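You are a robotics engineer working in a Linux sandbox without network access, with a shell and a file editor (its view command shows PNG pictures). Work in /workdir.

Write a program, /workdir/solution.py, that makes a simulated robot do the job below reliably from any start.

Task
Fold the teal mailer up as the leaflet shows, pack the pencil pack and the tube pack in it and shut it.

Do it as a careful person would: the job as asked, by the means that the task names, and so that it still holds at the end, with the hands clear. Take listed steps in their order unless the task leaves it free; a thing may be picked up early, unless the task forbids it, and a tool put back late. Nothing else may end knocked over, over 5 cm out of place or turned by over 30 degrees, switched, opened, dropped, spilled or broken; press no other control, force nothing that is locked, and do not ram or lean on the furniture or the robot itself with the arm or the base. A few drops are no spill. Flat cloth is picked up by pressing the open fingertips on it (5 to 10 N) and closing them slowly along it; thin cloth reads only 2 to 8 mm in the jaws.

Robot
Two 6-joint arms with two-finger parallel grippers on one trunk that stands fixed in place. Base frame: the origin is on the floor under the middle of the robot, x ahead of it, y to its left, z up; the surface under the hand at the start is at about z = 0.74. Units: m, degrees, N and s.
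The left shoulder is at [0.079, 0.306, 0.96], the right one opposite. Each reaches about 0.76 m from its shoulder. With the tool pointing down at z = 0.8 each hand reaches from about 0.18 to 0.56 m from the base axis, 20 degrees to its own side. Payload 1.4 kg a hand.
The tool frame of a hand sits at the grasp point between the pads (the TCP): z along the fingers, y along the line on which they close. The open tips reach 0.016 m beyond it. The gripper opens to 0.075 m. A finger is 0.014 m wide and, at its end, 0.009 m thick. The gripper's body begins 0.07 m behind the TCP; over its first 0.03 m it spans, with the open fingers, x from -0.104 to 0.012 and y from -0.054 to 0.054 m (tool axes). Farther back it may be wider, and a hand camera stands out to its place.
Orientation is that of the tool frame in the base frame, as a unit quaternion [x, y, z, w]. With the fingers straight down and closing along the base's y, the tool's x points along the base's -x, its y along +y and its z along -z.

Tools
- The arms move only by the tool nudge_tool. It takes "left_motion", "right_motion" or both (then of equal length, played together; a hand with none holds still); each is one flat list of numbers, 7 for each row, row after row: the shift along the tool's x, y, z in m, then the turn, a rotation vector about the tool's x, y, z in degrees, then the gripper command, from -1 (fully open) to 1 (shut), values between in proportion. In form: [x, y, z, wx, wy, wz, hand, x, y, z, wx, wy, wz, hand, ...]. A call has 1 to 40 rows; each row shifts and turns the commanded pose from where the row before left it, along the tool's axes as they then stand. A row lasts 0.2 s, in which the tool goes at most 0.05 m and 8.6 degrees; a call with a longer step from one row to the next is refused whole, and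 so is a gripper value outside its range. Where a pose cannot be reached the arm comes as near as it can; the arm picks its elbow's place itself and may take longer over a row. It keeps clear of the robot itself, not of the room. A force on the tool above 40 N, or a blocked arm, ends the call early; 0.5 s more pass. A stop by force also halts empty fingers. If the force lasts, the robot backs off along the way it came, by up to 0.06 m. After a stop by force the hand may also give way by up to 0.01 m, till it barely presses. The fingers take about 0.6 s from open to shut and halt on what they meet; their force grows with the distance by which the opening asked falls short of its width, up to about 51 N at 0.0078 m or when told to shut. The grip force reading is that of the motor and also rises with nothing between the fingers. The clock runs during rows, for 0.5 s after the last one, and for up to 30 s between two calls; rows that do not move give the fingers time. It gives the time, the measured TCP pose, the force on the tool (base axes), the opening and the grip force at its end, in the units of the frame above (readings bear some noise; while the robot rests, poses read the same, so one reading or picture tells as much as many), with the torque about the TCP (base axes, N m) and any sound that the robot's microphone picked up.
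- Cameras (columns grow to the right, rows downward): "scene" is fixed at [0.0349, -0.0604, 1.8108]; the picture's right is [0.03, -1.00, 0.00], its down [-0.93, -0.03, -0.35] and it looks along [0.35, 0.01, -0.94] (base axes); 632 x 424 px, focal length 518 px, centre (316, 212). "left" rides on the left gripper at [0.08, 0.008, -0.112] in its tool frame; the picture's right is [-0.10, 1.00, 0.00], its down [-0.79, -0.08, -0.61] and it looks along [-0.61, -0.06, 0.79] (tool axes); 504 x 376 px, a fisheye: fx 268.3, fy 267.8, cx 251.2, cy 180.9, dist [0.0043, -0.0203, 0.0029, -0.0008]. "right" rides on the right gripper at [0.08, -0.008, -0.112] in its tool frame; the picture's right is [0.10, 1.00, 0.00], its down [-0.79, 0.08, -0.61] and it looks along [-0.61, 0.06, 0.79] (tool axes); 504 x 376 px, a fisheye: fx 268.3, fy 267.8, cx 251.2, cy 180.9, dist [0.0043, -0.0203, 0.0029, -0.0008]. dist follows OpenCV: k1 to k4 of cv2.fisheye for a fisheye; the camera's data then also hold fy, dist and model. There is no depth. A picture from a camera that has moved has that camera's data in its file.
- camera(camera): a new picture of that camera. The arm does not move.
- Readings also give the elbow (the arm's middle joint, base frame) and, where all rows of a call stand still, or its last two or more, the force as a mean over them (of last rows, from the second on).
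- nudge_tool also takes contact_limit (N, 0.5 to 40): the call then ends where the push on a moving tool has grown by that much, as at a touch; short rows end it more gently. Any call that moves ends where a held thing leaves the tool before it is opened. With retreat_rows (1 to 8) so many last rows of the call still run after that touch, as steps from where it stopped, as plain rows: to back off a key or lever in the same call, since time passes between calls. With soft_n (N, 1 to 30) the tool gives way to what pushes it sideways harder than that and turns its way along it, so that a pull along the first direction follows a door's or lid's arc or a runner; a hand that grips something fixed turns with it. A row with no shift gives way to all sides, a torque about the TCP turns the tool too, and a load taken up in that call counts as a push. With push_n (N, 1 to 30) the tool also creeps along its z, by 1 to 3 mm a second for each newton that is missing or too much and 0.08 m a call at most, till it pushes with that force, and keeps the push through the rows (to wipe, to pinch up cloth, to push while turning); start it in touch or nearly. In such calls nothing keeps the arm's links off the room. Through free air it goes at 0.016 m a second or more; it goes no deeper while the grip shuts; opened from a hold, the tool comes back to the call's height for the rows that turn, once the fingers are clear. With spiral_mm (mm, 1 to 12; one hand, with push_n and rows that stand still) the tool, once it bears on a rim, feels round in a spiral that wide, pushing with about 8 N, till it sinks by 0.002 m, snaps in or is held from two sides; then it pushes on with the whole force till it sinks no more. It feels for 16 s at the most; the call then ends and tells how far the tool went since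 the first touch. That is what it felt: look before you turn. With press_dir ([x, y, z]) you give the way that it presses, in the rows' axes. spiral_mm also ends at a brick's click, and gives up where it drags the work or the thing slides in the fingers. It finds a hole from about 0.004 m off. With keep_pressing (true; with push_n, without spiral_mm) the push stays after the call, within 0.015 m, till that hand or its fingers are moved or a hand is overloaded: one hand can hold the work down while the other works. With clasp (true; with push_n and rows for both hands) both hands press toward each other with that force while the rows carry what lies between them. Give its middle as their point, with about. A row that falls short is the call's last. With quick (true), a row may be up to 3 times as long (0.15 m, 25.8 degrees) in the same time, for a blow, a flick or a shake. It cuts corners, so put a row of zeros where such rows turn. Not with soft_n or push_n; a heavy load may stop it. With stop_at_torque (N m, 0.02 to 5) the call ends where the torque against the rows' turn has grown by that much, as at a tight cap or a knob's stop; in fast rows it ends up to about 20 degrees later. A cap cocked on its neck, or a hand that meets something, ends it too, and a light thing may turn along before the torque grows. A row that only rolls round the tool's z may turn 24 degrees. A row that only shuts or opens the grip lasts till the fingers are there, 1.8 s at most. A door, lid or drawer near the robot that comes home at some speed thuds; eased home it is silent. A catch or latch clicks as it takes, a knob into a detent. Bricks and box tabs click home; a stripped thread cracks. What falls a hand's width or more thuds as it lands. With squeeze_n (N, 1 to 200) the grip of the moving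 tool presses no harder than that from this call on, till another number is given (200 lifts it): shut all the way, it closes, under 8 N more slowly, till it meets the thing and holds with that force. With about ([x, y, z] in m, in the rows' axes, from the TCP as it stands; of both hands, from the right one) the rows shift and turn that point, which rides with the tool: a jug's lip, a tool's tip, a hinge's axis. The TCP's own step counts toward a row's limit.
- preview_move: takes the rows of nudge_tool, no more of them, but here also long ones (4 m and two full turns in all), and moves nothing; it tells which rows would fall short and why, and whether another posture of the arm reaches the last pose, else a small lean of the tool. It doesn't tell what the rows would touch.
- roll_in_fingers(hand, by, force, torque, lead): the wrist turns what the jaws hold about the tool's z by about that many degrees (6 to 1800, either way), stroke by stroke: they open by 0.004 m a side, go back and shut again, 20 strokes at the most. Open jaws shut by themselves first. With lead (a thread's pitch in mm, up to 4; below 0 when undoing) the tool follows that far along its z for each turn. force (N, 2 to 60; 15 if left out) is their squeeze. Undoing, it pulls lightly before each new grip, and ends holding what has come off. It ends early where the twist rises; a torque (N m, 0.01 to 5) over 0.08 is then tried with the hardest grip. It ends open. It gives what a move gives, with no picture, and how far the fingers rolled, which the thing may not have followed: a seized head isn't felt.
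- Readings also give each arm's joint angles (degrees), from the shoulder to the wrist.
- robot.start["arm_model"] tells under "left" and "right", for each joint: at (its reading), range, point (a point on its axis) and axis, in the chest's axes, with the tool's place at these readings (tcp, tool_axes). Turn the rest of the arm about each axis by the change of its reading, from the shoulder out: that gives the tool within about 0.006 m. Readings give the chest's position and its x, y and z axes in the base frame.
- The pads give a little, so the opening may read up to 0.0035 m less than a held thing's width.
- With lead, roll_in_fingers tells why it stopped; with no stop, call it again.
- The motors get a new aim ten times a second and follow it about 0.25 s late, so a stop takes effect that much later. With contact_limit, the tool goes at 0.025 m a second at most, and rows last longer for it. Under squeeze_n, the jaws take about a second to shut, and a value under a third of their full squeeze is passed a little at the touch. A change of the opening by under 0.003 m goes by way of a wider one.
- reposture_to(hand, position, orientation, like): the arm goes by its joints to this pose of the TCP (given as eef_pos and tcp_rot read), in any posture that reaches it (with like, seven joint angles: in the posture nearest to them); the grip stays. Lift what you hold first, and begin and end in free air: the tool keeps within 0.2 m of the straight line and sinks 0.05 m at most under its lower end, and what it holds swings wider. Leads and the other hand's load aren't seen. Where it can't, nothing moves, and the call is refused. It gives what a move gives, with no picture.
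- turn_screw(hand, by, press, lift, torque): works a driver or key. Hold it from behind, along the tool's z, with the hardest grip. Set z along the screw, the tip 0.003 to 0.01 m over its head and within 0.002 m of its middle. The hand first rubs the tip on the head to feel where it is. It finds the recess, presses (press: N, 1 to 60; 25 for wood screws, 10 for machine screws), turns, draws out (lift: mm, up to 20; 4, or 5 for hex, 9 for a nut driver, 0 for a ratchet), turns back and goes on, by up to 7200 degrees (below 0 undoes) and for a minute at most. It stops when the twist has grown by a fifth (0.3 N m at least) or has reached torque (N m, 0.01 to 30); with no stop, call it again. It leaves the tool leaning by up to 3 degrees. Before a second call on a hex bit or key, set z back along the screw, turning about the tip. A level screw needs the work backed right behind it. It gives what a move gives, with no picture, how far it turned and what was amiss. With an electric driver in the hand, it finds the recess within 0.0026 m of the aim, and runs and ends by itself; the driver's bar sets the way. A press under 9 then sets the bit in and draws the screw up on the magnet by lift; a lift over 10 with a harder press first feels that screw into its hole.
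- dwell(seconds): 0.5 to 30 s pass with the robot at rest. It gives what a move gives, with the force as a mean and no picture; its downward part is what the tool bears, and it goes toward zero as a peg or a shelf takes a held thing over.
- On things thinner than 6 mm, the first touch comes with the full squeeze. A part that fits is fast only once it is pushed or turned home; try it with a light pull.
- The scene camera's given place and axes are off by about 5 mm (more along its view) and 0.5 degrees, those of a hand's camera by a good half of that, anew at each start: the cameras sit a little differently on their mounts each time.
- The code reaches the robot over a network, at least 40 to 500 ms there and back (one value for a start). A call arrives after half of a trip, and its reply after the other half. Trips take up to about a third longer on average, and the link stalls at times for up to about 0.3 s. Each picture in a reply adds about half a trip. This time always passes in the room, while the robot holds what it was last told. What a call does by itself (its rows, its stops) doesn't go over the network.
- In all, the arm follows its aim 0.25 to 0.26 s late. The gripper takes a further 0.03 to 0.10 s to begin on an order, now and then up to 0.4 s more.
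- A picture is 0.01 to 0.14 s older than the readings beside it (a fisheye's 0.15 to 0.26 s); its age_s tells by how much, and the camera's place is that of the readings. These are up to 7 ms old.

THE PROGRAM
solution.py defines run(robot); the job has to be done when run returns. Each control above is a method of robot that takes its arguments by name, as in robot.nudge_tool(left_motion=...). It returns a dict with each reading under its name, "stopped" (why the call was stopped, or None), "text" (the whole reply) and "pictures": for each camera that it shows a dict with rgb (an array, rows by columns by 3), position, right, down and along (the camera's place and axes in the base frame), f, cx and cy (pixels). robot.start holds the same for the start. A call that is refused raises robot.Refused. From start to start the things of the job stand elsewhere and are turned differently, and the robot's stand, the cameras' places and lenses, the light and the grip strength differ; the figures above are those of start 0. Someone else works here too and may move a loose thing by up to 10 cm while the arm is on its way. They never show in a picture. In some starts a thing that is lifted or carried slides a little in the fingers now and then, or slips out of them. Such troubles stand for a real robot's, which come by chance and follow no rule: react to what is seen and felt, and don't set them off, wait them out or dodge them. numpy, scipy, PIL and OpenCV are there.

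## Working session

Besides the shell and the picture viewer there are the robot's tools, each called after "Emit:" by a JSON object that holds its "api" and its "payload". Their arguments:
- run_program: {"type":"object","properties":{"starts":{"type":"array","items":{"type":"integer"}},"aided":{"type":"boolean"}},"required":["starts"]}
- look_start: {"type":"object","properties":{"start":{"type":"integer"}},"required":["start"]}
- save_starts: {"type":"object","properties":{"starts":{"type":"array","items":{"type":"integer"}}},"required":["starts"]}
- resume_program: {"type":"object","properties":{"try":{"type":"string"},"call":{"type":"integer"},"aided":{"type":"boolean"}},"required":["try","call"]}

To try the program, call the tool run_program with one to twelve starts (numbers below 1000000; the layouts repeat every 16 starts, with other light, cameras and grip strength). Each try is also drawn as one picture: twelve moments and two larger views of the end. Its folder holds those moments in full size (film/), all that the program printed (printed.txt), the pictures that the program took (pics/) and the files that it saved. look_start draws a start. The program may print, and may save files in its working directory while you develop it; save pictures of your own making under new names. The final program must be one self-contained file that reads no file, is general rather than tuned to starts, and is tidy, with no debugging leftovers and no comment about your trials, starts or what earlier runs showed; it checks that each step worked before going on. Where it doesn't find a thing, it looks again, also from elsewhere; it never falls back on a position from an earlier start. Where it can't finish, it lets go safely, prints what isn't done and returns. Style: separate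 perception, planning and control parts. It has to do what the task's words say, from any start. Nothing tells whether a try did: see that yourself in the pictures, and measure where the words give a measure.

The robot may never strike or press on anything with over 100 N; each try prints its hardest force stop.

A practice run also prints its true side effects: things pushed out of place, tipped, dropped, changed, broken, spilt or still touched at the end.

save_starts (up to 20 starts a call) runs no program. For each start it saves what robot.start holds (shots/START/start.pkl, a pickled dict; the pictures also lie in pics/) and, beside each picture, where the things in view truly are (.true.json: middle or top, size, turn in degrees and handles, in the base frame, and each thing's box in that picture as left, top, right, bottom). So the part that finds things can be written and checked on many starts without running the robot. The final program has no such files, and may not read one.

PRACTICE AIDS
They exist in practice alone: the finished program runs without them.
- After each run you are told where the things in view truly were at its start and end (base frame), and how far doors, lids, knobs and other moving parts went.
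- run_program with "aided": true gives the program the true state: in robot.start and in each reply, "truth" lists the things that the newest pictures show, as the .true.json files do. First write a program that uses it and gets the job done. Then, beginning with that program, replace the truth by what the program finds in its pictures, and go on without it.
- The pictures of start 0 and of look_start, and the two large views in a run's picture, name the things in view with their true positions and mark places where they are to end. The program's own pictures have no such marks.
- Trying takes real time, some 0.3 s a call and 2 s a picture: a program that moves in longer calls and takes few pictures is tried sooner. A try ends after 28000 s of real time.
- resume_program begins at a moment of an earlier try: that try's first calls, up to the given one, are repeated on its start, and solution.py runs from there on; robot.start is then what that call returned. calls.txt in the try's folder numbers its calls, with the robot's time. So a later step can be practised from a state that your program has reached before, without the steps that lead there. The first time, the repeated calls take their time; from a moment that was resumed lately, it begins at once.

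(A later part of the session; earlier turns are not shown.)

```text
truly, at the end (base frame, m): teal mailer middle [0.41, -0.004, 0.742], turned 67.0 degrees; pencil pack middle [0.414, 0.299, 0.748], turned 69.0 degrees; teal mailer inside top [0.407, -0.003, 0.743], turned 67.0 degrees; tube pack middle [0.459, -0.219, 0.748], turned 69.0 degrees; teal mailer right lid wing middle [0.302, 0.149, 0.742], turned to 0.0 degrees (shut 90.0, open 0.0); teal mailer right back ear middle [0.38, 0.126, 0.742], turned to 0.0 degrees (shut 90.0, open 0.0); teal mailer left inner wall middle [0.339, -0.17, 0.75], turned to 16.4 degrees (shut 90.0, open 0.0); teal mailer right inner wall middle [0.481, 0.161, 0.75], turned to 16.6 degrees (shut 90.0, open 0.0); teal mailer left wall top middle [0.351, -0.142, 0.742], turned to 0.4 degrees (shut 90.0, open 0.0); teal mailer right wall top middle [0.469, 0.133, 0.742], turned to 0.8 degrees (shut 90.0, open 0.0); teal mailer right outer wall middle [0.457, 0.104, 0.742], turned to -0.0 degrees (shut 90.0, open 0.0); teal mailer lid middle [0.264, 0.059, 0.742], turned to 0.0 degrees (shut 90.0, open 0.0); teal mailer left outer wall middle [0.364, -0.112, 0.742], turned to -0.0 degrees (shut 90.0, open 0.0); teal mailer tuck flap middle [0.195, 0.088, 0.742], turned to 0.0 degrees (shut 90.0, open 0.0); teal mailer left front ear middle [0.439, -0.133, 0.752], turned to 0.2 degrees (shut 90.0, open 0.0); teal mailer back wall middle [0.336, 0.028, 0.742], turned to -0.0 degrees (shut 90.0, open 0.0)
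truly, parts that move: teal mailer right lid wing turns from 90 (shut) to 0 (open) degrees: 0 at the start, 0 to 0 on the way, 0 at the end; teal mailer right back ear turns from 90 (shut) to 0 (open) degrees: 0 at the start, 0 to 0.1 on the way, 0 at the end; teal mailer right wall top turns from 90 (shut) to 0 (open) degrees: -0 at the start, -0 to 9.5 on the way, 0.8 at the end; teal mailer right inner wall turns from 90 (shut) to 0 (open) degrees: -0 at the start, -0.8 to 43.7 on the way, 16.6 at the end; teal mailer right outer wall turns from 90 (shut) to 0 (open) degrees: -0 at the start, -0.2 to 0.3 on the way, -0 at the end; teal mailer lid turns from 90 (shut) to 0 (open) degrees: -0 at the start, -0.1 to -0 on the way, 0 at the end; teal mailer back wall turns from 90 (shut) to 0 (open) degrees: -0 at the start, -0 to 0.2 on the way, -0 at the end; teal mailer tuck flap turns from 90 (shut) to 0 (open) degrees: -0 at the start, -0 to -0 on the way, 0 at the end
front A r m16 0/74.6/23 x-0 0/69.2/25 8/68.9/24 3/50.4/21 3/74.8/3
  again 3/74.5/27 x2 3/68.2/25 12/67.2/24 54/58.7/22 23/75.0/3
inner+ B l m26 0/74.6/26 x4 1/61.4/27 7/60.4/23 21/59.4/24 0/75.0/3
  again 0/74.2/28 x3 1/63.1/25 7/61.0/23 49/52.6/20 18/75.0/3
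inner- A r m10 0/74.3/30 x7 0/63.0/31 6/62.3/29 21/61.7/27 0/74.6/2
  again 0/73.8/29 x8 0/60.4/28 6/59.7/27 44/54.9/26 17/74.9/3
END  n 61 t160 wall297 [410 -4 67] front=23* in+=17 in-=16 pen[414 299 748 69 0] tub[459 -219 748 69 0]

start 4: the program ran to its end; ended at 119 s after 45 calls; force stops 0; side effects: none; picture: runs/075_start4/film.png
truly, at the start (base frame, m): teal mailer middle [0.532, -0.037, 0.741], turned 60.0 degrees; pencil pack middle [0.551, 0.3, 0.748], turned 153.0 degrees; teal mailer inside top [0.528, -0.036, 0.743], turned 60.0 degrees; tube pack middle [0.566, -0.289, 0.748], turned 9.0 degrees; teal mailer tuck flap middle [0.328, 0.079, 0.741], turned to -0.0 degrees (shut 90.0, open 0.0); teal mailer lid middle [0.393, 0.042, 0.741], turned to -0.0 degrees (shut 90.0, open 0.0); teal mailer right lid wing middle [0.442, 0.127, 0.741], turned to 0.0 degrees (shut 90.0, open 0.0); teal mailer left lid wing middle [0.344, -0.043, 0.741], turned to 0.0 degrees (shut 90.0, open 0.0); teal mailer back wall middle [0.462, 0.003, 0.741], turned to -0.0 degrees (shut 90.0, open 0.0); teal mailer right back ear middle [0.516, 0.095, 0.741], turned to 0.0 degrees (shut 90.0, open 0.0); teal mailer left back ear middle [0.41, -0.091, 0.741], turned to 0.0 degrees (shut 90.0, open 0.0); teal mailer right outer wall middle [0.59, 0.064, 0.741], turned to -0.0 degrees (shut 90.0, open 0.0); teal mailer right wall top middle [0.606, 0.093, 0.741], turned to -0.0 degrees (shut 90.0, open 0.0); teal mailer left outer wall middle [0.473, -0.139, 0.741], turned to -0.0 degrees (shut 90.0, open 0.0); teal mailer right inner wall middle [0.622, 0.12, 0.741], turned to -0.0 degrees (shut 90.0, open 0.0); teal mailer left wall top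 middle [0.457, -0.167, 0.741], turned to -0.0 degrees (shut 90.0, open 0.0)
truly, at the end (base frame, m): teal mailer middle [0.53, -0.037, 0.742], turned 61.0 degrees; pencil pack middle [0.551, 0.3, 0.748], turned 153.0 degrees; teal mailer inside top [0.527, -0.035, 0.743], turned 61.0 degrees; tube pack middle [0.566, -0.289, 0.748], turned 9.0 degrees; teal mailer tuck flap middle [0.329, 0.077, 0.755], turned to 32.3 degrees (shut 90.0, open 0.0); teal mailer right lid wing middle [0.439, 0.127, 0.742], turned to 0.1 degrees (shut 90.0, open 0.0); teal mailer left inner wall middle [0.441, -0.195, 0.742], turned to -0.0 degrees (shut 90.0, open 0.0); teal mailer lid middle [0.391, 0.042, 0.742], turned to -0.0 degrees (shut 90.0, open 0.0); teal mailer left wall top middle [0.456, -0.167, 0.742], turned to -0.0 degrees (shut 90.0, open 0.0); teal mailer left back ear middle [0.408, -0.091, 0.742], turned to 0.2 degrees (shut 90.0, open 0.0); teal mailer right back ear middle [0.514, 0.096, 0.742], turned to 0.1 degrees (shut 90.0, open 0.0); teal mailer left outer wall middle [0.472, -0.139, 0.742], turned to 0.0 degrees (shut 90.0, open 0.0); teal mailer left lid wing middle [0.343, -0.044, 0.742], turned to 0.3 degrees (shut 90.0, open 0.0); teal mailer back wall middle [0.46, 0.003, 0.742], turned to -0.0 degrees (shut 90.0, open 0.0); teal mailer left front ear middle [0.546, -0.169, 0.742], turned to 0.0 degrees (shut 90.0, open 0.0); teal mailer right wall top middle [0.604, 0.094, 0.742], turned to -0.0 degrees (shut 90.0, open 0.0)
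truly, parts that move: teal mailer tuck flap turns from 90 (shut) to 0 (open) degrees: -0 at the start, -0 to 68.5 on the way, 32.3 at the end; teal mailer lid turns from 90 (shut) to 0 (open) degrees: -0 at the start, -0.1 to -0 on the way, -0 at the end; teal mailer right lid wing turns from 90 (shut) to 0 (open) degrees: 0 at the start, 0 to 0.2 on the way, 0.1 at the end; teal mailer left lid wing turns from 90 (shut) to 0 (open) degrees: 0 at the start, 0 to 0.3 on the way, 0.3 at the end; teal mailer back wall turns from 90 (shut) to 0 (open) degrees: -0 at the start, -0.1 to -0 on the way, -0 at the end; teal mailer right back ear turns from 90 (shut) to 0 (open) degrees: 0 at the start, 0 to 0.1 on the way, 0.1 at the end; teal mailer left back ear turns from 90 (shut) to 0 (open) degrees: 0 at the start, 0 to 0.2 on the way, 0.2 at the end; teal mailer right outer wall turns from 90 (shut) to 0 (open) degrees: -0 at the start, -0 to 0.1 on the way, 0.1 at the end
tuck B r m10 0/74.3/26 x4 0/69.0/27 11/68.5/22 4/44.8/21 4/75.0/1
  again 4/74.5/25 x4 4/70.7/27 16/68.6/20 68/46.5/19 32/75.0/3
END  n 38 t109 wall267 [530 -37 61] tuck=32 pen[551 300 748 153 0] tub[566 -289 748 9 0]

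start 5: the program ran to its end; ended at 134 s after 58 calls; force stops 0; side effects: none; picture: runs/075_start5/film.png
truly, at the start (base frame, m): teal mailer middle [0.521, -0.236, 0.742], turned 157.0 degrees; pencil pack middle [0.375, 0.171, 0.748], turned 87.0 degrees; teal mailer inside top [0.519, -0.239, 0.743], turned 157.0 degrees; tube pack middle [0.605, -0.475, 0.748], turned 69.0 degrees; teal mailer right inner wall middle [0.354, -0.164, 0.742], turned to 0.0 degrees (shut 90.0, open 0.0); teal mailer right wall top middle [0.383, -0.177, 0.742], turned to 0.0 degrees (shut 90.0, open 0.0); teal mailer right front ear middle [0.453, -0.121, 0.742], turned to -0.0 degrees (shut 90.0, open 0.0); teal mailer right outer wall middle [0.413, -0.19, 0.742], turned to -0.0 degrees (shut 90.0, open 0.0); teal mailer tuck flap middle [0.428, -0.451, 0.742], turned to 0.0 degrees (shut 90.0, open 0.0); teal mailer right back ear middle [0.391, -0.266, 0.742], turned to -0.0 degrees (shut 90.0, open 0.0); teal mailer right lid wing middle [0.368, -0.344, 0.742], turned to -0.0 degrees (shut 90.0, open 0.0); teal mailer front wall middle [0.552, -0.162, 0.742], turned to 0.0 degrees (shut 90.0, open 0.0); teal mailer lid middle [0.458, -0.382, 0.742], turned to -0.1 degrees (shut 90.0, open 0.0); teal mailer back wall middle [0.489, -0.31, 0.742], turned to -0.0 degrees (shut 90.0, open 0.0); teal mailer left lid wing middle [0.548, -0.421, 0.742], turned to -0.0 degrees (shut 90.0, open 0.0)
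truly, at the end (base frame, m): teal mailer middle [0.511, -0.233, 0.742], turned 155.0 degrees; pencil pack middle [0.375, 0.171, 0.748], turned 87.0 degrees; teal mailer inside top [0.51, -0.237, 0.743], turned 155.0 degrees; tube pack middle [0.605, -0.475, 0.748], turned 69.0 degrees; teal mailer right back ear middle [0.381, -0.26, 0.742], turned to 0.1 degrees (shut 90.0, open 0.0); teal mailer right lid wing middle [0.355, -0.337, 0.742], turned to 0.3 degrees (shut 90.0, open 0.0); teal mailer right inner wall middle [0.348, -0.158, 0.749], turned to 15.8 degrees (shut 90.0, open 0.0); teal mailer right wall top middle [0.375, -0.17, 0.742], turned to 0.3 degrees (shut 90.0, open 0.0); teal mailer right outer wall middle [0.405, -0.184, 0.742], turned to -0.0 degrees (shut 90.0, open 0.0); teal mailer lid middle [0.445, -0.378, 0.742], turned to 0.0 degrees (shut 90.0, open 0.0); teal mailer back wall middle [0.478, -0.306, 0.742], turned to -0.0 degrees (shut 90.0, open 0.0); teal mailer tuck flap middle [0.415, -0.443, 0.755], turned to 30.8 degrees (shut 90.0, open 0.0); teal mailer right front ear middle [0.446, -0.118, 0.752], turned to 0.1 degrees (shut 90.0, open 0.0); teal mailer front wall middle [0.544, -0.162, 0.753], turned to 23.0 degrees (shut 90.0, open 0.0); teal mailer left lid wing middle [0.534, -0.419, 0.742], turned to 0.2 degrees (shut 90.0, open 0.0); teal mailer left back ear middle [0.576, -0.35, 0.742], turned to 0.2 degrees (shut 90.0, open 0.0)
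truly, parts that move: teal mailer right inner wall turns from 90 (shut) to 0 (open) degrees: 0 at the start, 0 to 42.1 on the way, 15.8 at the end; teal mailer right wall top turns from 90 (shut) to 0 (open) degrees: 0 at the start, -0.6 to 3 on the way, 0.3 at the end; teal mailer right front ear turns from 90 (shut) to 0 (open) degrees: -0 at the start, -0 to 0.1 on the way, 0.1 at the end; teal mailer right outer wall turns from 90 (shut) to 0 (open) degrees: -0 at the start, -0.2 to 0.5 on the way, -0 at the end; teal mailer tuck flap turns from 90 (shut) to 0 (open) degrees: 0 at the start, 0 to 67.9 on the way, 30.8 at the end; teal mailer right back ear turns from 90 (shut) to 0 (open) degrees: -0 at the start, -0 to 0.1 on the way, 0.1 at the end; teal mailer right lid wing turns from 90 (shut) to 0 (open) degrees: -0 at the start, -0 to 0.3 on the way, 0.3 at the end; teal mailer front wall turns from 90 (shut) to 0 (open) degrees: 0 at the start, 0 to 54.4 on the way, 23 at the end
front B r m13 0/74.3/25 x5 0/61.6/23 7/61.3/22 8/51.1/20 8/75.0/3
  again 8/74.1/25 x4 8/62.6/22 14/62.0/22 54/53.0/19 23/74.4/3
tuck A r m18 0/74.3/29 x3 0/68.0/29 10/67.5/25 68/53.6/23 31/74.9/1
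inner+ B r m10 0/74.1/29 x7 0/58.3/25 6/57.7/24 20/56.7/25 2/75.0/2
  again 2/74.3/26 x8 2/59.2/23 7/58.2/24 43/54.7/24 16/74.7/1
END  n 51 t125 wall245 [511 -233 155] front=23 in+=16 tuck=31 pen[375 171 748 87 0] tub[605 -475 748 69 0]

start 6: the program ran to its end; ended at 178 s after 81 calls; force stops 0; side effects: none; picture: runs/075_start6/film.png
truly, at the start (base frame, m): teal mailer middle [0.419, -0.023, 0.742], turned -88.0 degrees; pencil pack middle [0.596, 0.212, 0.748], turned -102.0 degrees; teal mailer inside top [0.423, -0.023, 0.743], turned -88.0 degrees; tube pack middle [0.58, -0.294, 0.748], turned -120.0 degrees; teal mailer left inner wall middle [0.414, 0.158, 0.742], turned to 0.0 degrees (shut 90.0, open 0.0); teal mailer right inner wall middle [0.424, -0.204, 0.742], turned to 0.0 degrees (shut 90.0, open 0.0); teal mailer left wall top middle [0.415, 0.127, 0.742], turned to 0.0 degrees (shut 90.0, open 0.0); teal mailer right wall top middle [0.423, -0.173, 0.742], turned to 0.0 degrees (shut 90.0, open 0.0)
truly, at the end (base frame, m): teal mailer middle [0.402, -0.018, 0.742], turned -87.0 degrees; pencil pack middle [0.596, 0.212, 0.748], turned -102.0 degrees; teal mailer inside top [0.406, -0.018, 0.743], turned -87.0 degrees; tube pack middle [0.58, -0.294, 0.748], turned -120.0 degrees; teal mailer left inner wall middle [0.393, 0.162, 0.749], turned to 15.9 degrees (shut 90.0, open 0.0); teal mailer left wall top middle [0.395, 0.131, 0.742], turned to 0.5 degrees (shut 90.0, open 0.0); teal mailer right inner wall middle [0.412, -0.197, 0.753], turned to 22.4 degrees (shut 90.0, open 0.0); teal mailer left front ear middle [0.318, 0.085, 0.742], turned to 0.1 degrees (shut 90.0, open 0.0); teal mailer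 left outer wall middle [0.396, 0.099, 0.742], turned to -0.0 degrees (shut 90.0, open 0.0); teal mailer right front ear middle [0.329, -0.13, 0.742], turned to -0.0 degrees (shut 90.0, open 0.0); teal mailer right wall top middle [0.41, -0.168, 0.742], turned to 0.4 degrees (shut 90.0, open 0.0); teal mailer right outer wall middle [0.409, -0.136, 0.742], turned to 0.0 degrees (shut 90.0, open 0.0); teal mailer left back ear middle [0.476, 0.093, 0.742], turned to 0.0 degrees (shut 90.0, open 0.0); teal mailer right back ear middle [0.487, -0.121, 0.742], turned to 0.2 degrees (shut 90.0, open 0.0); teal mailer front wall middle [0.322, -0.023, 0.742], turned to 1.0 degrees (shut 90.0, open 0.0); teal mailer left lid wing middle [0.557, 0.088, 0.742], turned to 0.0 degrees (shut 90.0, open 0.0)
truly, parts that move: teal mailer left inner wall turns from 90 (shut) to 0 (open) degrees: 0 at the start, -1.1 to 42.5 on the way, 15.9 at the end; teal mailer right inner wall turns from 90 (shut) to 0 (open) degrees: 0 at the start, -1.2 to 47.7 on the way, 22.4 at the end; teal mailer left wall top turns from 90 (shut) to 0 (open) degrees: 0 at the start, 0 to 6.8 on the way, 0.5 at the end; teal mailer right wall top turns from 90 (shut) to 0 (open) degrees: 0 at the start, 0 to 10.6 on the way, 0.4 at the end; teal mailer right front ear turns from 90 (shut) to 0 (open) degrees: -0 at the start, -0 to -0 on the way, -0 at the end; teal mailer right outer wall turns from 90 (shut) to 0 (open) degrees: -0 at the start, -0.2 to 0.3 on the way, 0 at the end; teal mailer left front ear turns from 90 (shut) to 0 (open) degrees: -0 at the start, -0 to 0.1 on the way, 0.1 at the end; teal mailer left outer wall turns from 90 (shut) to 0 (open) degrees: -0 at the start, -0.2 to 0.1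 on the way, -0 at the end
front B l m5 0/74.4/25 x8 0/59.6/24 0/56.0/23 0/50.4/22 0/74.5/3
  again 0/73.9/25 x8 0/59.2/23 1/56.4/22 1/50.9/21 1/74.9/1
inner+ A r m18 0/74.5/30 x4 1/67.9/30 6/67.4/28 23/66.4/27 0/74.8/3
  again 0/74.3/31 x4 0/68.5/28 6/68.3/28 49/51.7/24 23/74.9/3
inner- B l m10 0/73.7/28 x7 0/58.0/23 4/57.8/24 19/56.9/25 0/74.7/3
  again 0/73.8/30 x6 1/59.6/22 6/58.2/26 44/51.9/24 16/74.5/2
END  n 74 t169 wall330 [402 -18 -87] in+=22 in-=16 pen[596 212 748 -102 0] tub[580 -294 748 -120 0]

start 8: the program ran to its end; ended at 129 s after 51 calls; force stops 2, the hardest at 40 N; side effects: none; picture: runs/075_start8/film.png
truly, at the start (base frame, m): teal mailer middle [0.302, -0.113, 0.741], turned -81.0 degrees; pencil pack middle [0.283, 0.226, 0.748], turned -61.0 degrees; teal mailer inside top [0.306, -0.112, 0.743], turned -81.0 degrees; tube pack middle [0.562, -0.282, 0.748], turned -2.0 degrees; teal mailer left wall top middle [0.278, 0.035, 0.741], turned to -0.0 degrees (shut 90.0, open 0.0); teal mailer left inner wall middle [0.273, 0.066, 0.741], turned to -0.0 degrees (shut 90.0, open 0.0); teal mailer left outer wall middle [0.284, 0.003, 0.741], turned to -0.0 degrees (shut 90.0, open 0.0); teal mailer left front ear middle [0.207, -0.019, 0.741], turned to -0.0 degrees (shut 90.0, open 0.0); teal mailer left back ear middle [0.363, 0.006, 0.741], turned to 0.0 degrees (shut 90.0, open 0.0); teal mailer left lid wing middle [0.444, 0.009, 0.741], turned to 0.0 degrees (shut 90.0, open 0.0); teal mailer front wall middle [0.223, -0.126, 0.741], turned to 0.0 degrees (shut 90.0, open 0.0); teal mailer back wall middle [0.382, -0.1, 0.741], turned to -0.0 degrees (shut 90.0, open 0.0); teal mailer lid middle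 [0.46, -0.088, 0.741], turned to -0.0 degrees (shut 90.0, open 0.0); teal mailer right inner wall middle [0.331, -0.292, 0.741], turned to -0.0 degrees (shut 90.0, open 0.0); teal mailer right outer wall middle [0.321, -0.229, 0.741], turned to -0.0 degrees (shut 90.0, open 0.0); teal mailer right front ear middle [0.241, -0.231, 0.741], turned to -0.0 degrees (shut 90.0, open 0.0)
truly, at the end (base frame, m): teal mailer middle [0.306, -0.115, 0.742], turned -82.0 degrees; pencil pack middle [0.283, 0.226, 0.748], turned -61.0 degrees; teal mailer inside top [0.31, -0.114, 0.743], turned -82.0 degrees; tube pack middle [0.562, -0.282, 0.748], turned -2.0 degrees; teal mailer right wall top middle [0.326, -0.263, 0.742], turned to -0.1 degrees (shut 90.0, open 0.0); teal mailer right outer wall middle [0.322, -0.231, 0.742], turned to 0.0 degrees (shut 90.0, open 0.0); teal mailer right inner wall middle [0.33, -0.294, 0.742], turned to 0.1 degrees (shut 90.0, open 0.0); teal mailer right front ear middle [0.242, -0.232, 0.742], turned to 0.0 degrees (shut 90.0, open 0.0); teal mailer right back ear middle [0.399, -0.21, 0.742], turned to 0.1 degrees (shut 90.0, open 0.0); teal mailer front wall middle [0.226, -0.126, 0.742], turned to 0.1 degrees (shut 90.0, open 0.0); teal mailer left inner wall middle [0.281, 0.065, 0.742], turned to -0.6 degrees (shut 90.0, open 0.0); teal mailer back wall middle [0.386, -0.104, 0.742], turned to -0.0 degrees (shut 90.0, open 0.0); teal mailer right lid wing middle [0.477, -0.19, 0.742], turned to 0.4 degrees (shut 90.0, open 0.0); teal mailer left wall top middle [0.285, 0.034, 0.742], turned to 1.2 degrees (shut 90.0, open 0.0); teal mailer left back ear middle [0.369, 0.003, 0.742], turned to 0.0 degrees (shut 90.0, open 0.0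); teal mailer left outer wall middle [0.29, 0.002, 0.742], turned to -0.0 degrees (shut 90.0, open 0.0)
truly, parts that move: teal mailer left wall top turns from 90 (shut) to 0 (open) degrees: -0 at the start, -0.2 to 1.8 on the way, 1.2 at the end; teal mailer left inner wall turns from 90 (shut) to 0 (open) degrees: -0 at the start, -1.1 to -0 on the way, -0.6 at the end; teal mailer left outer wall turns from 90 (shut) to 0 (open) degrees: -0 at the start, -0.2 to 0.1 on the way, -0 at the end; teal mailer left front ear turns from 90 (shut) to 0 (open) degrees: -0 at the start, -0 to -0 on the way, 0 at the end; teal mailer left back ear turns from 90 (shut) to 0 (open) degrees: 0 at the start, 0 to 0 on the way, 0 at the end; teal mailer left lid wing turns from 90 (shut) to 0 (open) degrees: 0 at the start, 0 to 0.1 on the way, 0.1 at the end; teal mailer front wall turns from 90 (shut) to 0 (open) degrees: 0 at the start, 0 to 0.1 on the way, 0.1 at the end; teal mailer back wall turns from 90 (shut) to 0 (open) degrees: -0 at the start, -0 to 0.3 on the way, -0 at the end
tuck setback stopped in row 1 (right hand): the held thing left the tool; the commanded pose 
inner+ A r m44 0/74.3/30 x4 STOP stopped in row 3 (right hand): the force
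  again 0/74.6/32 x9 STOP stopped in row 1 (right hand): the force
inner- B r m23 -0/73.8/28 x-10 -0/56.9/24 0/55.5/26 1/49.3/27 0/74.8/2
  again -0/74.2/28 x-8 -0/59.1/26 1/58.3/25 1/49.5/23 1/75.1/4
END  n 44 t120 wall246 [306 -115 -82] tuck=22* pen[283 226 748 -61 0] tub[562 -282 748 -2 0]

start 9: the program ran to its end; ended at 91 s after 42 calls; force stops 0; side effects: none; picture: runs/075_start9/film.png
truly, at the start (base frame, m): teal mailer middle [0.497, 0.101, 0.741], turned -133.0 degrees; pencil pack middle [0.546, 0.373, 0.748], turned 124.0 degrees; teal mailer inside top [0.5, 0.098, 0.743], turned -133.0 degrees; tube pack middle [0.508, -0.16, 0.748], turned -11.0 degrees
truly, at the end (base frame, m): teal mailer middle [0.493, 0.098, 0.742], turned -133.0 degrees; pencil pack middle [0.546, 0.373, 0.748], turned 124.0 degrees; teal mailer inside top [0.495, 0.095, 0.743], turned -133.0 degrees; tube pack middle [0.508, -0.16, 0.748], turned -11.0 degrees; teal mailer front wall middle [0.434, 0.152, 0.742], turned to 0.1 degrees (shut 90.0, open 0.0); teal mailer right front ear middle [0.361, 0.073, 0.742], turned to 0.0 degrees (shut 90.0, open 0.0); teal mailer left front ear middle [0.508, 0.23, 0.742], turned to 0.0 degrees (shut 90.0, open 0.0); teal mailer right outer wall middle [0.413, 0.011, 0.742], turned to 0.0 degrees (shut 90.0, open 0.0); teal mailer left outer wall middle [0.572, 0.184, 0.742], turned to 0.0 degrees (shut 90.0, open 0.0); teal mailer right inner wall middle [0.37, -0.034, 0.751], turned to 20.9 degrees (shut 90.0, open 0.0); teal mailer right wall top middle [0.391, -0.012, 0.742], turned to -0.2 degrees (shut 90.0, open 0.0); teal mailer left wall top middle [0.594, 0.208, 0.742], turned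 to 0.0 degrees (shut 90.0, open 0.0); teal mailer left inner wall middle [0.616, 0.231, 0.742], turned to 0.0 degrees (shut 90.0, open 0.0); teal mailer back wall middle [0.552, 0.043, 0.742], turned to -0.0 degrees (shut 90.0, open 0.0); teal mailer right back ear middle [0.477, -0.035, 0.742], turned to 0.1 degrees (shut 90.0, open 0.0); teal mailer left back ear middle [0.624, 0.123, 0.742], turned to 0.0 degrees (shut 90.0, open 0.0)
truly, parts that move: teal mailer front wall turns from 90 (shut) to 0 (open) degrees: 0 at the start, 0 to 0.1 on the way, 0.1 at the end; teal mailer right front ear turns from 90 (shut) to 0 (open) degrees: -0 at the start, -0 to 0.1 on the way, 0 at the end; teal mailer left front ear turns from 90 (shut) to 0 (open) degrees: -0 at the start, -0 to -0 on the way, 0 at the end; teal mailer right inner wall turns from 90 (shut) to 0 (open) degrees: -0 at the start, -1 to 20.9 on the way, 20.9 at the end; teal mailer right outer wall turns from 90 (shut) to 0 (open) degrees: -0 at the start, -0.2 to -0 on the way, 0 at the end; teal mailer right wall top turns from 90 (shut) to 0 (open) degrees: -0 at the start, -0.2 to 10.5 on the way, -0.2 at the end; teal mailer left outer wall turns from 90 (shut) to 0 (open) degrees: -0 at the start, -0 to -0 on the way, 0 at the end; teal mailer right back ear turns from 90 (shut) to 0 (open) degrees: 0 at the start, 0 to 0.1 on the way, 0.1 at the end
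inner+ A l m20 1/74.7/29 x6 1/63.4/27 8/62.9/25 22/61.7/26 0/74.8/1
inner+ setback stopped in row 1 (left hand): the held thing left the tool; the commanded pose i
END  n 35 t82 wall235 [493 98 -133] in+=21 pen[546 373 748 124 0] tub[508 -160 748 -11 0]

start 10: the program ran to its end; ended at 157 s after 65 calls; force stops 3, the hardest at 40 N; side effects: none; picture: runs/075_start10/film.png
truly, at the start (base frame, m): teal mailer middle [0.434, 0.147, 0.742], turned -73.0 degrees; pencil pack middle [0.55, 0.419, 0.748], turned 118.0 degrees; teal mailer inside top [0.438, 0.148, 0.743], turned -73.0 degrees; tube pack middle [0.585, -0.052, 0.748], turned -85.0 degrees; teal mailer left inner wall middle [0.383, 0.32, 0.742], turned to 0.0 degrees (shut 90.0, open 0.0); teal mailer left wall top middle [0.392, 0.29, 0.742], turned to 0.0 degrees (shut 90.0, open 0.0); teal mailer left front ear middle [0.328, 0.227, 0.742], turned to -0.0 degrees (shut 90.0, open 0.0); teal mailer left outer wall middle [0.401, 0.259, 0.742], turned to -0.0 degrees (shut 90.0, open 0.0); teal mailer left back ear middle [0.48, 0.272, 0.741], turned to 0.0 degrees (shut 90.0, open 0.0)
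truly, at the end (base frame, m): teal mailer middle [0.429, 0.147, 0.742], turned -73.0 degrees; pencil pack middle [0.55, 0.419, 0.748], turned 118.0 degrees; teal mailer inside top [0.433, 0.148, 0.743], turned -73.0 degrees; tube pack middle [0.585, -0.052, 0.748], turned -85.0 degrees; teal mailer left front ear middle [0.322, 0.227, 0.742], turned to 0.3 degrees (shut 90.0, open 0.0); teal mailer left outer wall middle [0.395, 0.259, 0.742], turned to -0.1 degrees (shut 90.0, open 0.0); teal mailer left wall top middle [0.385, 0.29, 0.742], turned to 0.2 degrees (shut 90.0, open 0.0); teal mailer left inner wall middle [0.376, 0.32, 0.742], turned to -0.1 degrees (shut 90.0, open 0.0); teal mailer front wall middle [0.352, 0.124, 0.742], turned to 0.3 degrees (shut 90.0, open 0.0); teal mailer left back ear middle [0.473, 0.273, 0.742], turned to 0.1 degrees (shut 90.0, open 0.0); teal mailer back wall middle [0.506, 0.17, 0.742], turned to -0.0 degrees (shut 90.0, open 0.0); teal mailer left lid wing middle [0.553, 0.287, 0.742], turned to 0.1 degrees (shut 90.0, open 0.0); teal mailer right front ear middle [0.384, 0.021, 0.742], turned to 0.3 degrees (shut 90.0, open 0.0); teal mailer right outer wall middle [0.463, 0.034, 0.742], turned to 0.0 degrees (shut 90.0, open 0.0); teal mailer lid middle [0.581, 0.193, 0.742], turned to -0.0 degrees (shut 90.0, open 0.0); teal mailer right back ear middle [0.536, 0.067, 0.742], turned to 0.2 degrees (shut 90.0, open 0.0)
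truly, parts that move: teal mailer left inner wall turns from 90 (shut) to 0 (open) degrees: 0 at the start, -0.9 to 11.7 on the way, -0.1 at the end; teal mailer left wall top turns from 90 (shut) to 0 (open) degrees: 0 at the start, 0 to 9.8 on the way, 0.2 at the end; teal mailer left front ear turns from 90 (shut) to 0 (open) degrees: -0 at the start, -0 to 0.3 on the way, 0.3 at the end; teal mailer left outer wall turns from 90 (shut) to 0 (open) degrees: -0 at the start, -0.3 to 0.5 on the way, -0.1 at the end; teal mailer left back ear turns from 90 (shut) to 0 (open) degrees: 0 at the start, 0 to 0.1 on the way, 0.1 at the end; teal mailer front wall turns from 90 (shut) to 0 (open) degrees: -0 at the start, -0 to 0.4 on the way, 0.3 at the end; teal mailer back wall turns from 90 (shut) to 0 (open) degrees: 0 at the start, -0.1 to 0.1 on the way, -0 at the end; teal mailer left lid wing turns from 90 (shut) to 0 (open) degrees: -0 at the start, -0 to 0.1 on the way, 0.1 at the end
front B l m10 0/74.0/26 x7 0/59.3/27 STOP stopped in row 11 (left hand): the force
  again 0/74.0/24 x13 0/59.9/27 0/57.2/25 STOP stopped in row 1 (left hand): the force 
inner+ A r m10 1/74.2/26 x1 1/70.0/26 7/69.8/26 26/67.8/25 1/75.1/4
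  again 1/74.4/28 x3 1/71.3/29 6/66.0/27 52/54.8/22 21/75.1/5
inner- B l m27 -0/74.0/32 x-2 1/63.8/32 6/63.1/28 22/62.3/28 0/74.9/3
  again 0/73.9/31 x2 STOP stopped in row 3 (left hand): the force 
END  n 58 t148 wall287 [429 147 -73] in+=19* pen[550 419 748 118 0] tub[585 -52 748 -85 0]

start 12: the program ran to its end; ended at 140 s after 55 calls; force stops 1, the hardest at 43 N; side effects: none; picture: runs/075_start12/film.png
truly, at the start (base frame, m): teal mailer middle [0.364, -0.069, 0.741], turned -70.0 degrees; pencil pack middle [0.457, 0.299, 0.748], turned 68.0 degrees; teal mailer inside top [0.367, -0.068, 0.743], turned -70.0 degrees; tube pack middle [0.619, -0.341, 0.748], turned -15.0 degrees; teal mailer left inner wall middle [0.302, 0.101, 0.741], turned to -0.0 degrees (shut 90.0, open 0.0); teal mailer left wall top middle [0.313, 0.072, 0.741], turned to -0.0 degrees (shut 90.0, open 0.0); teal mailer left outer wall middle [0.324, 0.041, 0.741], turned to -0.0 degrees (shut 90.0, open 0.0); teal mailer left back ear middle [0.401, 0.059, 0.741], turned to 0.0 degrees (shut 90.0, open 0.0); teal mailer left front ear middle [0.253, 0.005, 0.741], turned to -0.0 degrees (shut 90.0, open 0.0); teal mailer left lid wing middle [0.48, 0.078, 0.741], turned to 0.0 degrees (shut 90.0, open 0.0); teal mailer back wall middle [0.44, -0.042, 0.741], turned to -0.0 degrees (shut 90.0, open 0.0); teal mailer front wall middle [0.288, -0.097, 0.741], turned to 0.0 degrees (shut 90.0, open 0.0); teal mailer lid middle [0.514, -0.015, 0.741], turned to -0.0 degrees (shut 90.0, open 0.0); teal mailer tuck flap middle [0.584, 0.011, 0.741], turned to -0.0 degrees (shut 90.0, open 0.0); teal mailer right back ear middle [0.475, -0.143, 0.741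], turned to 0.0 degrees (shut 90.0, open 0.0); teal mailer right outer wall middle [0.404, -0.18, 0.741], turned to -0.0 degrees (shut 90.0, open 0.0)
truly, at the end (base frame, m): teal mailer middle [0.382, -0.151, 0.742], turned -67.0 degrees; pencil pack middle [0.457, 0.299, 0.748], turned 68.0 degrees; teal mailer inside top [0.386, -0.149, 0.743], turned -67.0 degrees; tube pack middle [0.619, -0.341, 0.748], turned -15.0 degrees; teal mailer right front ear middle [0.351, -0.281, 0.742], turned to 0.1 degrees (shut 90.0, open 0.0); teal mailer front wall middle [0.308, -0.182, 0.742], turned to 0.3 degrees (shut 90.0, open 0.0); teal mailer right outer wall middle [0.428, -0.259, 0.742], turned to 0.0 degrees (shut 90.0, open 0.0); teal mailer right wall top middle [0.441, -0.289, 0.742], turned to 0.0 degrees (shut 90.0, open 0.0); teal mailer right inner wall middle [0.453, -0.318, 0.742], turned to 0.0 degrees (shut 90.0, open 0.0); teal mailer left front ear middle [0.267, -0.083, 0.742], turned to 0.0 degrees (shut 90.0, open 0.0); teal mailer right back ear middle [0.497, -0.219, 0.742], turned to 0.1 degrees (shut 90.0, open 0.0); teal mailer back wall middle [0.456, -0.119, 0.741], turned to -0.0 degrees (shut 90.0, open 0.0); teal mailer left inner wall middle [0.311, 0.016, 0.742], turned to -0.6 degrees (shut 90.0, open 0.0); teal mailer left outer wall middle [0.336, -0.043, 0.741], turned to -0.0 degrees (shut 90.0, open 0.0); teal mailer left wall top middle [0.324, -0.013, 0.742], turned to 1.3 degrees (shut 90.0, open 0.0); teal mailer left back ear middle [0.413, -0.021, 0.742], turned to 0.2 degrees (shut 90.0, open 0.0)
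truly, parts that move: teal mailer left inner wall turns from 90 (shut) to 0 (open) degrees: -0 at the start, -1 to -0 on the way, -0.6 at the end; teal mailer left wall top turns from 90 (shut) to 0 (open) degrees: -0 at the start, -0.5 to 1.5 on the way, 1.3 at the end; teal mailer left outer wall turns from 90 (shut) to 0 (open) degrees: -0 at the start, -0.2 to 0.1 on the way, -0 at the end; teal mailer left back ear turns from 90 (shut) to 0 (open) degrees: 0 at the start, 0 to 0.2 on the way, 0.2 at the end; teal mailer left front ear turns from 90 (shut) to 0 (open) degrees: -0 at the start, -0 to -0 on the way, 0 at the end; teal mailer left lid wing turns from 90 (shut) to 0 (open) degrees: 0 at the start, 0 to 0.1 on the way, 0.1 at the end; teal mailer back wall turns from 90 (shut) to 0 (open) degrees: -0 at the start, -0 to -0 on the way, -0 at the end; teal mailer front wall turns from 90 (shut) to 0 (open) degrees: 0 at the start, 0 to 0.3 on the way, 0.3 at the end
front setback the right hand fell short: row 4 (row 4: the arm would meet the robot's body; sh
inner+ setback stopped in row 5 (right hand): the force on the tool passed its limit at 43 N (t
inner- B r m30 -0/74.3/30 x-10 0/58.3/26 0/55.1/27 0/52.9/27 0/74.8/3
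  again -1/74.3/28 x-7 0/62.7/26 1/54.3/27 1/49.1/28 1/75.1/2
END  n 48 t130 wall306 [382 -151 -67]  pen[457 299 748 68 0] tub[619 -341 748 -15 0]

start 13: the program ran to its end; ended at 120 s after 46 calls; force stops 0; side effects: none; picture: runs/075_start13/film.png
truly, at the start (base frame, m): teal mailer middle [0.47, -0.169, 0.741], turned 135.0 degrees; pencil pack middle [0.485, 0.175, 0.748], turned -83.0 degrees; teal mailer inside top [0.467, -0.172, 0.743], turned 135.0 degrees; tube pack middle [0.61, -0.422, 0.748], turned -37.0 degrees; teal mailer tuck flap middle [0.304, -0.335, 0.741], turned to -0.0 degrees (shut 90.0, open 0.0); teal mailer left lid wing middle [0.426, -0.351, 0.741], turned to 0.0 degrees (shut 90.0, open 0.0); teal mailer lid middle [0.357, -0.282, 0.741], turned to -0.0 degrees (shut 90.0, open 0.0); teal mailer left back ear middle [0.49, -0.301, 0.741], turned to 0.0 degrees (shut 90.0, open 0.0); teal mailer right lid wing middle [0.287, -0.213, 0.741], turned to 0.0 degrees (shut 90.0, open 0.0)
truly, at the end (base frame, m): teal mailer middle [0.463, -0.163, 0.742], turned 136.0 degrees; pencil pack middle [0.485, 0.175, 0.748], turned -83.0 degrees; teal mailer inside top [0.46, -0.166, 0.743], turned 136.0 degrees; tube pack middle [0.61, -0.422, 0.748], turned -37.0 degrees; teal mailer lid middle [0.352, -0.277, 0.742], turned to 0.0 degrees (shut 90.0, open 0.0); teal mailer right lid wing middle [0.281, -0.209, 0.742], turned to 0.0 degrees (shut 90.0, open 0.0); teal mailer tuck flap middle [0.3, -0.331, 0.742], turned to 0.0 degrees (shut 90.0, open 0.0); teal mailer back wall middle [0.407, -0.221, 0.742], turned to -0.0 degrees (shut 90.0, open 0.0); teal mailer right back ear middle [0.331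, -0.145, 0.742], turned to 0.0 degrees (shut 90.0, open 0.0); teal mailer left lid wing middle [0.422, -0.346, 0.742], turned to 0.0 degrees (shut 90.0, open 0.0); teal mailer left back ear middle [0.485, -0.294, 0.742], turned to 0.0 degrees (shut 90.0, open 0.0); teal mailer right outer wall middle [0.379, -0.081, 0.742], turned to -0.0 degrees (shut 90.0, open 0.0); teal mailer right wall top middle [0.356, -0.058, 0.742], turned to 1.3 degrees (shut 90.0, open 0.0); teal mailer right inner wall middle [0.334, -0.037, 0.751], turned to 17.2 degrees (shut 90.0, open 0.0); teal mailer left outer wall middle [0.547, -0.245, 0.742], turned to 0.0 degrees (shut 90.0, open 0.0); teal mailer left wall top middle [0.571, -0.267, 0.742], turned to -0.0 degrees (shut 90.0, open 0.0)
truly, parts that move: teal mailer tuck flap turns from 90 (shut) to 0 (open) degrees: -0 at the start, -0 to -0 on the way, 0 at the end; teal mailer left lid wing turns from 90 (shut) to 0 (open) degrees: 0 at the start, 0 to 0 on the way, 0 at the end; teal mailer lid turns from 90 (shut) to 0 (open) degrees: -0 at the start, -0 to -0 on the way, 0 at the end; teal mailer left back ear turns from 90 (shut) to 0 (open) degrees: 0 at the start, 0 to 0 on the way, 0 at the end; teal mailer right lid wing turns from 90 (shut) to 0 (open) degrees: 0 at the start, 0 to 0 on the way, 0 at the end; teal mailer back wall turns from 90 (shut) to 0 (open) degrees: -0 at the start, -0.1 to -0 on the way, -0 at the end; teal mailer right back ear turns from 90 (shut) to 0 (open) degrees: 0 at the start, 0 to 0 on the way, 0 at the end; teal mailer right outer wall turns from 90 (shut) to 0 (open) degrees: -0 at the start, -0.2 to 0.1 on the way, -0 at the end
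front B r m16 0/73.8/28 x2 0/58.2/21 0/57.0/21 STOP stopped in row 10 (right hand): the arm 
  again -0/73.8/29 x-14 -0/58.5/24 0/59.9/20 STOP stopped in row 10 (right hand): the arm 
inner+ A r m18 0/74.6/30 x11 0/67.7/29 6/58.0/26 20/57.8/28 0/74.6/3
  again 0/74.5/32 x12 0/63.2/28 7/61.5/23 49/54.6/28 18/75.1/1
END  n 39 t112 wall254 [463 -163 136] in+=17 pen[485 175 748 -83 0] tub[610 -422 748 -37 0]

start 15: the program ran to its end; ended at 48 s after 16 calls; force stops 0; side effects: none; picture: runs/075_start15/film.png
truly, at the start (base frame, m): teal mailer middle [0.437, -0.029, 0.741], turned 108.0 degrees; pencil pack middle [0.243, 0.261, 0.748], turned 123.0 degrees; teal mailer inside top [0.433, -0.03, 0.743], turned 108.0 degrees; tube pack middle [0.362, -0.258, 0.748], turned 140.0 degrees; teal mailer left back ear middle [0.395, -0.155, 0.741], turned to 0.0 degrees (shut 90.0, open 0.0); teal mailer left lid wing middle [0.315, -0.171, 0.741], turned to 0.0 degrees (shut 90.0, open 0.0); teal mailer lid middle [0.285, -0.078, 0.741], turned to -0.0 degrees (shut 90.0, open 0.0); teal mailer back wall middle [0.36, -0.054, 0.741], turned to -0.0 degrees (shut 90.0, open 0.0); teal mailer left outer wall middle [0.473, -0.14, 0.741], turned to -0.0 degrees (shut 90.0, open 0.0); teal mailer left wall top middle [0.483, -0.171, 0.741], turned to -0.0 degrees (shut 90.0, open 0.0); teal mailer left inner wall middle [0.493, -0.201, 0.741], turned to -0.0 degrees (shut 90.0, open 0.0); teal mailer right inner wall middle [0.381, 0.144, 0.741], turned to -0.0 degrees (shut 90.0, open 0.0); teal mailer right back ear middle [0.328, 0.049, 0.741], turned to 0.0 degrees (shut 90.0, open 0.0); teal mailer right wall top middle [0.39, 0.114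, 0.741], turned to -0.0 degrees (shut 90.0, open 0.0); teal mailer tuck flap middle [0.214, -0.101, 0.741], turned to -0.0 degrees (shut 90.0, open 0.0); teal mailer right outer wall middle [0.4, 0.083, 0.741], turned to -0.0 degrees (shut 90.0, open 0.0)
truly, at the end (base frame, m): teal mailer middle [0.437, -0.029, 0.741], turned 108.0 degrees; pencil pack middle [0.243, 0.261, 0.748], turned 123.0 degrees; teal mailer inside top [0.433, -0.03, 0.743], turned 108.0 degrees; tube pack middle [0.362, -0.258, 0.748], turned 140.0 degrees; teal mailer left lid wing middle [0.315, -0.171, 0.741], turned to 0.0 degrees (shut 90.0, open 0.0); teal mailer tuck flap middle [0.214, -0.101, 0.741], turned to -0.0 degrees (shut 90.0, open 0.0); teal mailer lid middle [0.285, -0.078, 0.741], turned to -0.0 degrees (shut 90.0, open 0.0); teal mailer right inner wall middle [0.381, 0.144, 0.741], turned to -0.0 degrees (shut 90.0, open 0.0); teal mailer right back ear middle [0.328, 0.049, 0.741], turned to 0.0 degrees (shut 90.0, open 0.0); teal mailer right wall top middle [0.39, 0.114, 0.741], turned to -0.0 degrees (shut 90.0, open 0.0); teal mailer left back ear middle [0.395, -0.155, 0.741], turned to 0.0 degrees (shut 90.0, open 0.0); teal mailer back wall middle [0.36, -0.054, 0.741], turned to -0.0 degrees (shut 90.0, open 0.0); teal mailer right lid wing middle [0.255, 0.015, 0.741], turned to 0.0 degrees (shut 90.0, open 0.0); teal mailer right outer wall middle [0.4, 0.083, 0.741], turned to -0.0 degrees (shut 90.0, open 0.0); teal mailer left outer wall middle [0.473, -0.14, 0.741], turned to -0.0 degrees (shut 90.0, open 0.0); teal mailer right front ear middle [0.479, 0.098, 0.741], turned to -0.0 degrees (shut 90.0, open 0.0)
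truly, parts that move: teal mailer left back ear turns from 90 (shut) to 0 (open) degrees: 0 at the start, 0 to 0 on the way, 0 at the end; teal mailer left lid wing turns from 90 (shut) to 0 (open) degrees: 0 at the start, 0 to 0 on the way, 0 at the end; teal mailer lid turns from 90 (shut) to 0 (open) degrees: -0 at the start, -0 to -0 on the way, -0 at the end; teal mailer back wall turns from 90 (shut) to 0 (open) degrees: -0 at the start, -0 to -0 on the way, -0 at the end; teal mailer left outer wall turns from 90 (shut) to 0 (open) degrees: -0 at the start, -0 to -0 on the way, -0 at the end; teal mailer left wall top turns from 90 (shut) to 0 (open) degrees: -0 at the start, -0 to -0 on the way, -0 at the end; teal mailer left inner wall turns from 90 (shut) to 0 (open) degrees: -0 at the start, -0 to -0 on the way, -0 at the end; teal mailer right inner wall turns from 90 (shut) to 0 (open) degrees: -0 at the start, -0 to -0 on the way, -0 at the end
Traceback (most recent call last):
  File "/workdir/dev/harness.py", line 155, in run
    cfg.get('main',Job.run)(job)
    ~~~~~~~~~~~~~~~~~~~~~~~^^^^^
  File "/workdir/dev/t_pinch.py", line 26, in main
    rig=job.rig; spy=rig.robot; job.find_things(); k=int(abs(spy.start['left_force'][0]*10+spy.start['right_eef_pos'][1]*1e4))
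                                ~~~~~~~~~~~~~~~^^
  File "/workdir/dev/program.py", line 2116, in find_things
    self.find(pack, views)
    ~~~~~~~~~^^^^^^^^^^^^^
  File "/workdir/dev/program.py", line 2134, in find
    need(best is not None, f"the {pack.name} is not to be seen")
    ~~~~^^^^^^^^^^^^^^^^^^^^^^^^^^^^^^^^^^^^^^^^^^^^^^^^^^^^^^^^
  File "/workdir/dev/program.py", line 1500, in need
    raise Setback(otherwise)
program.Setback: the pencil pack is not to be seen

END  n 16 t43 wall178 [437 -29 108]  pen[243 261 748 123 0] tub[362 -258 748 140 0]
```

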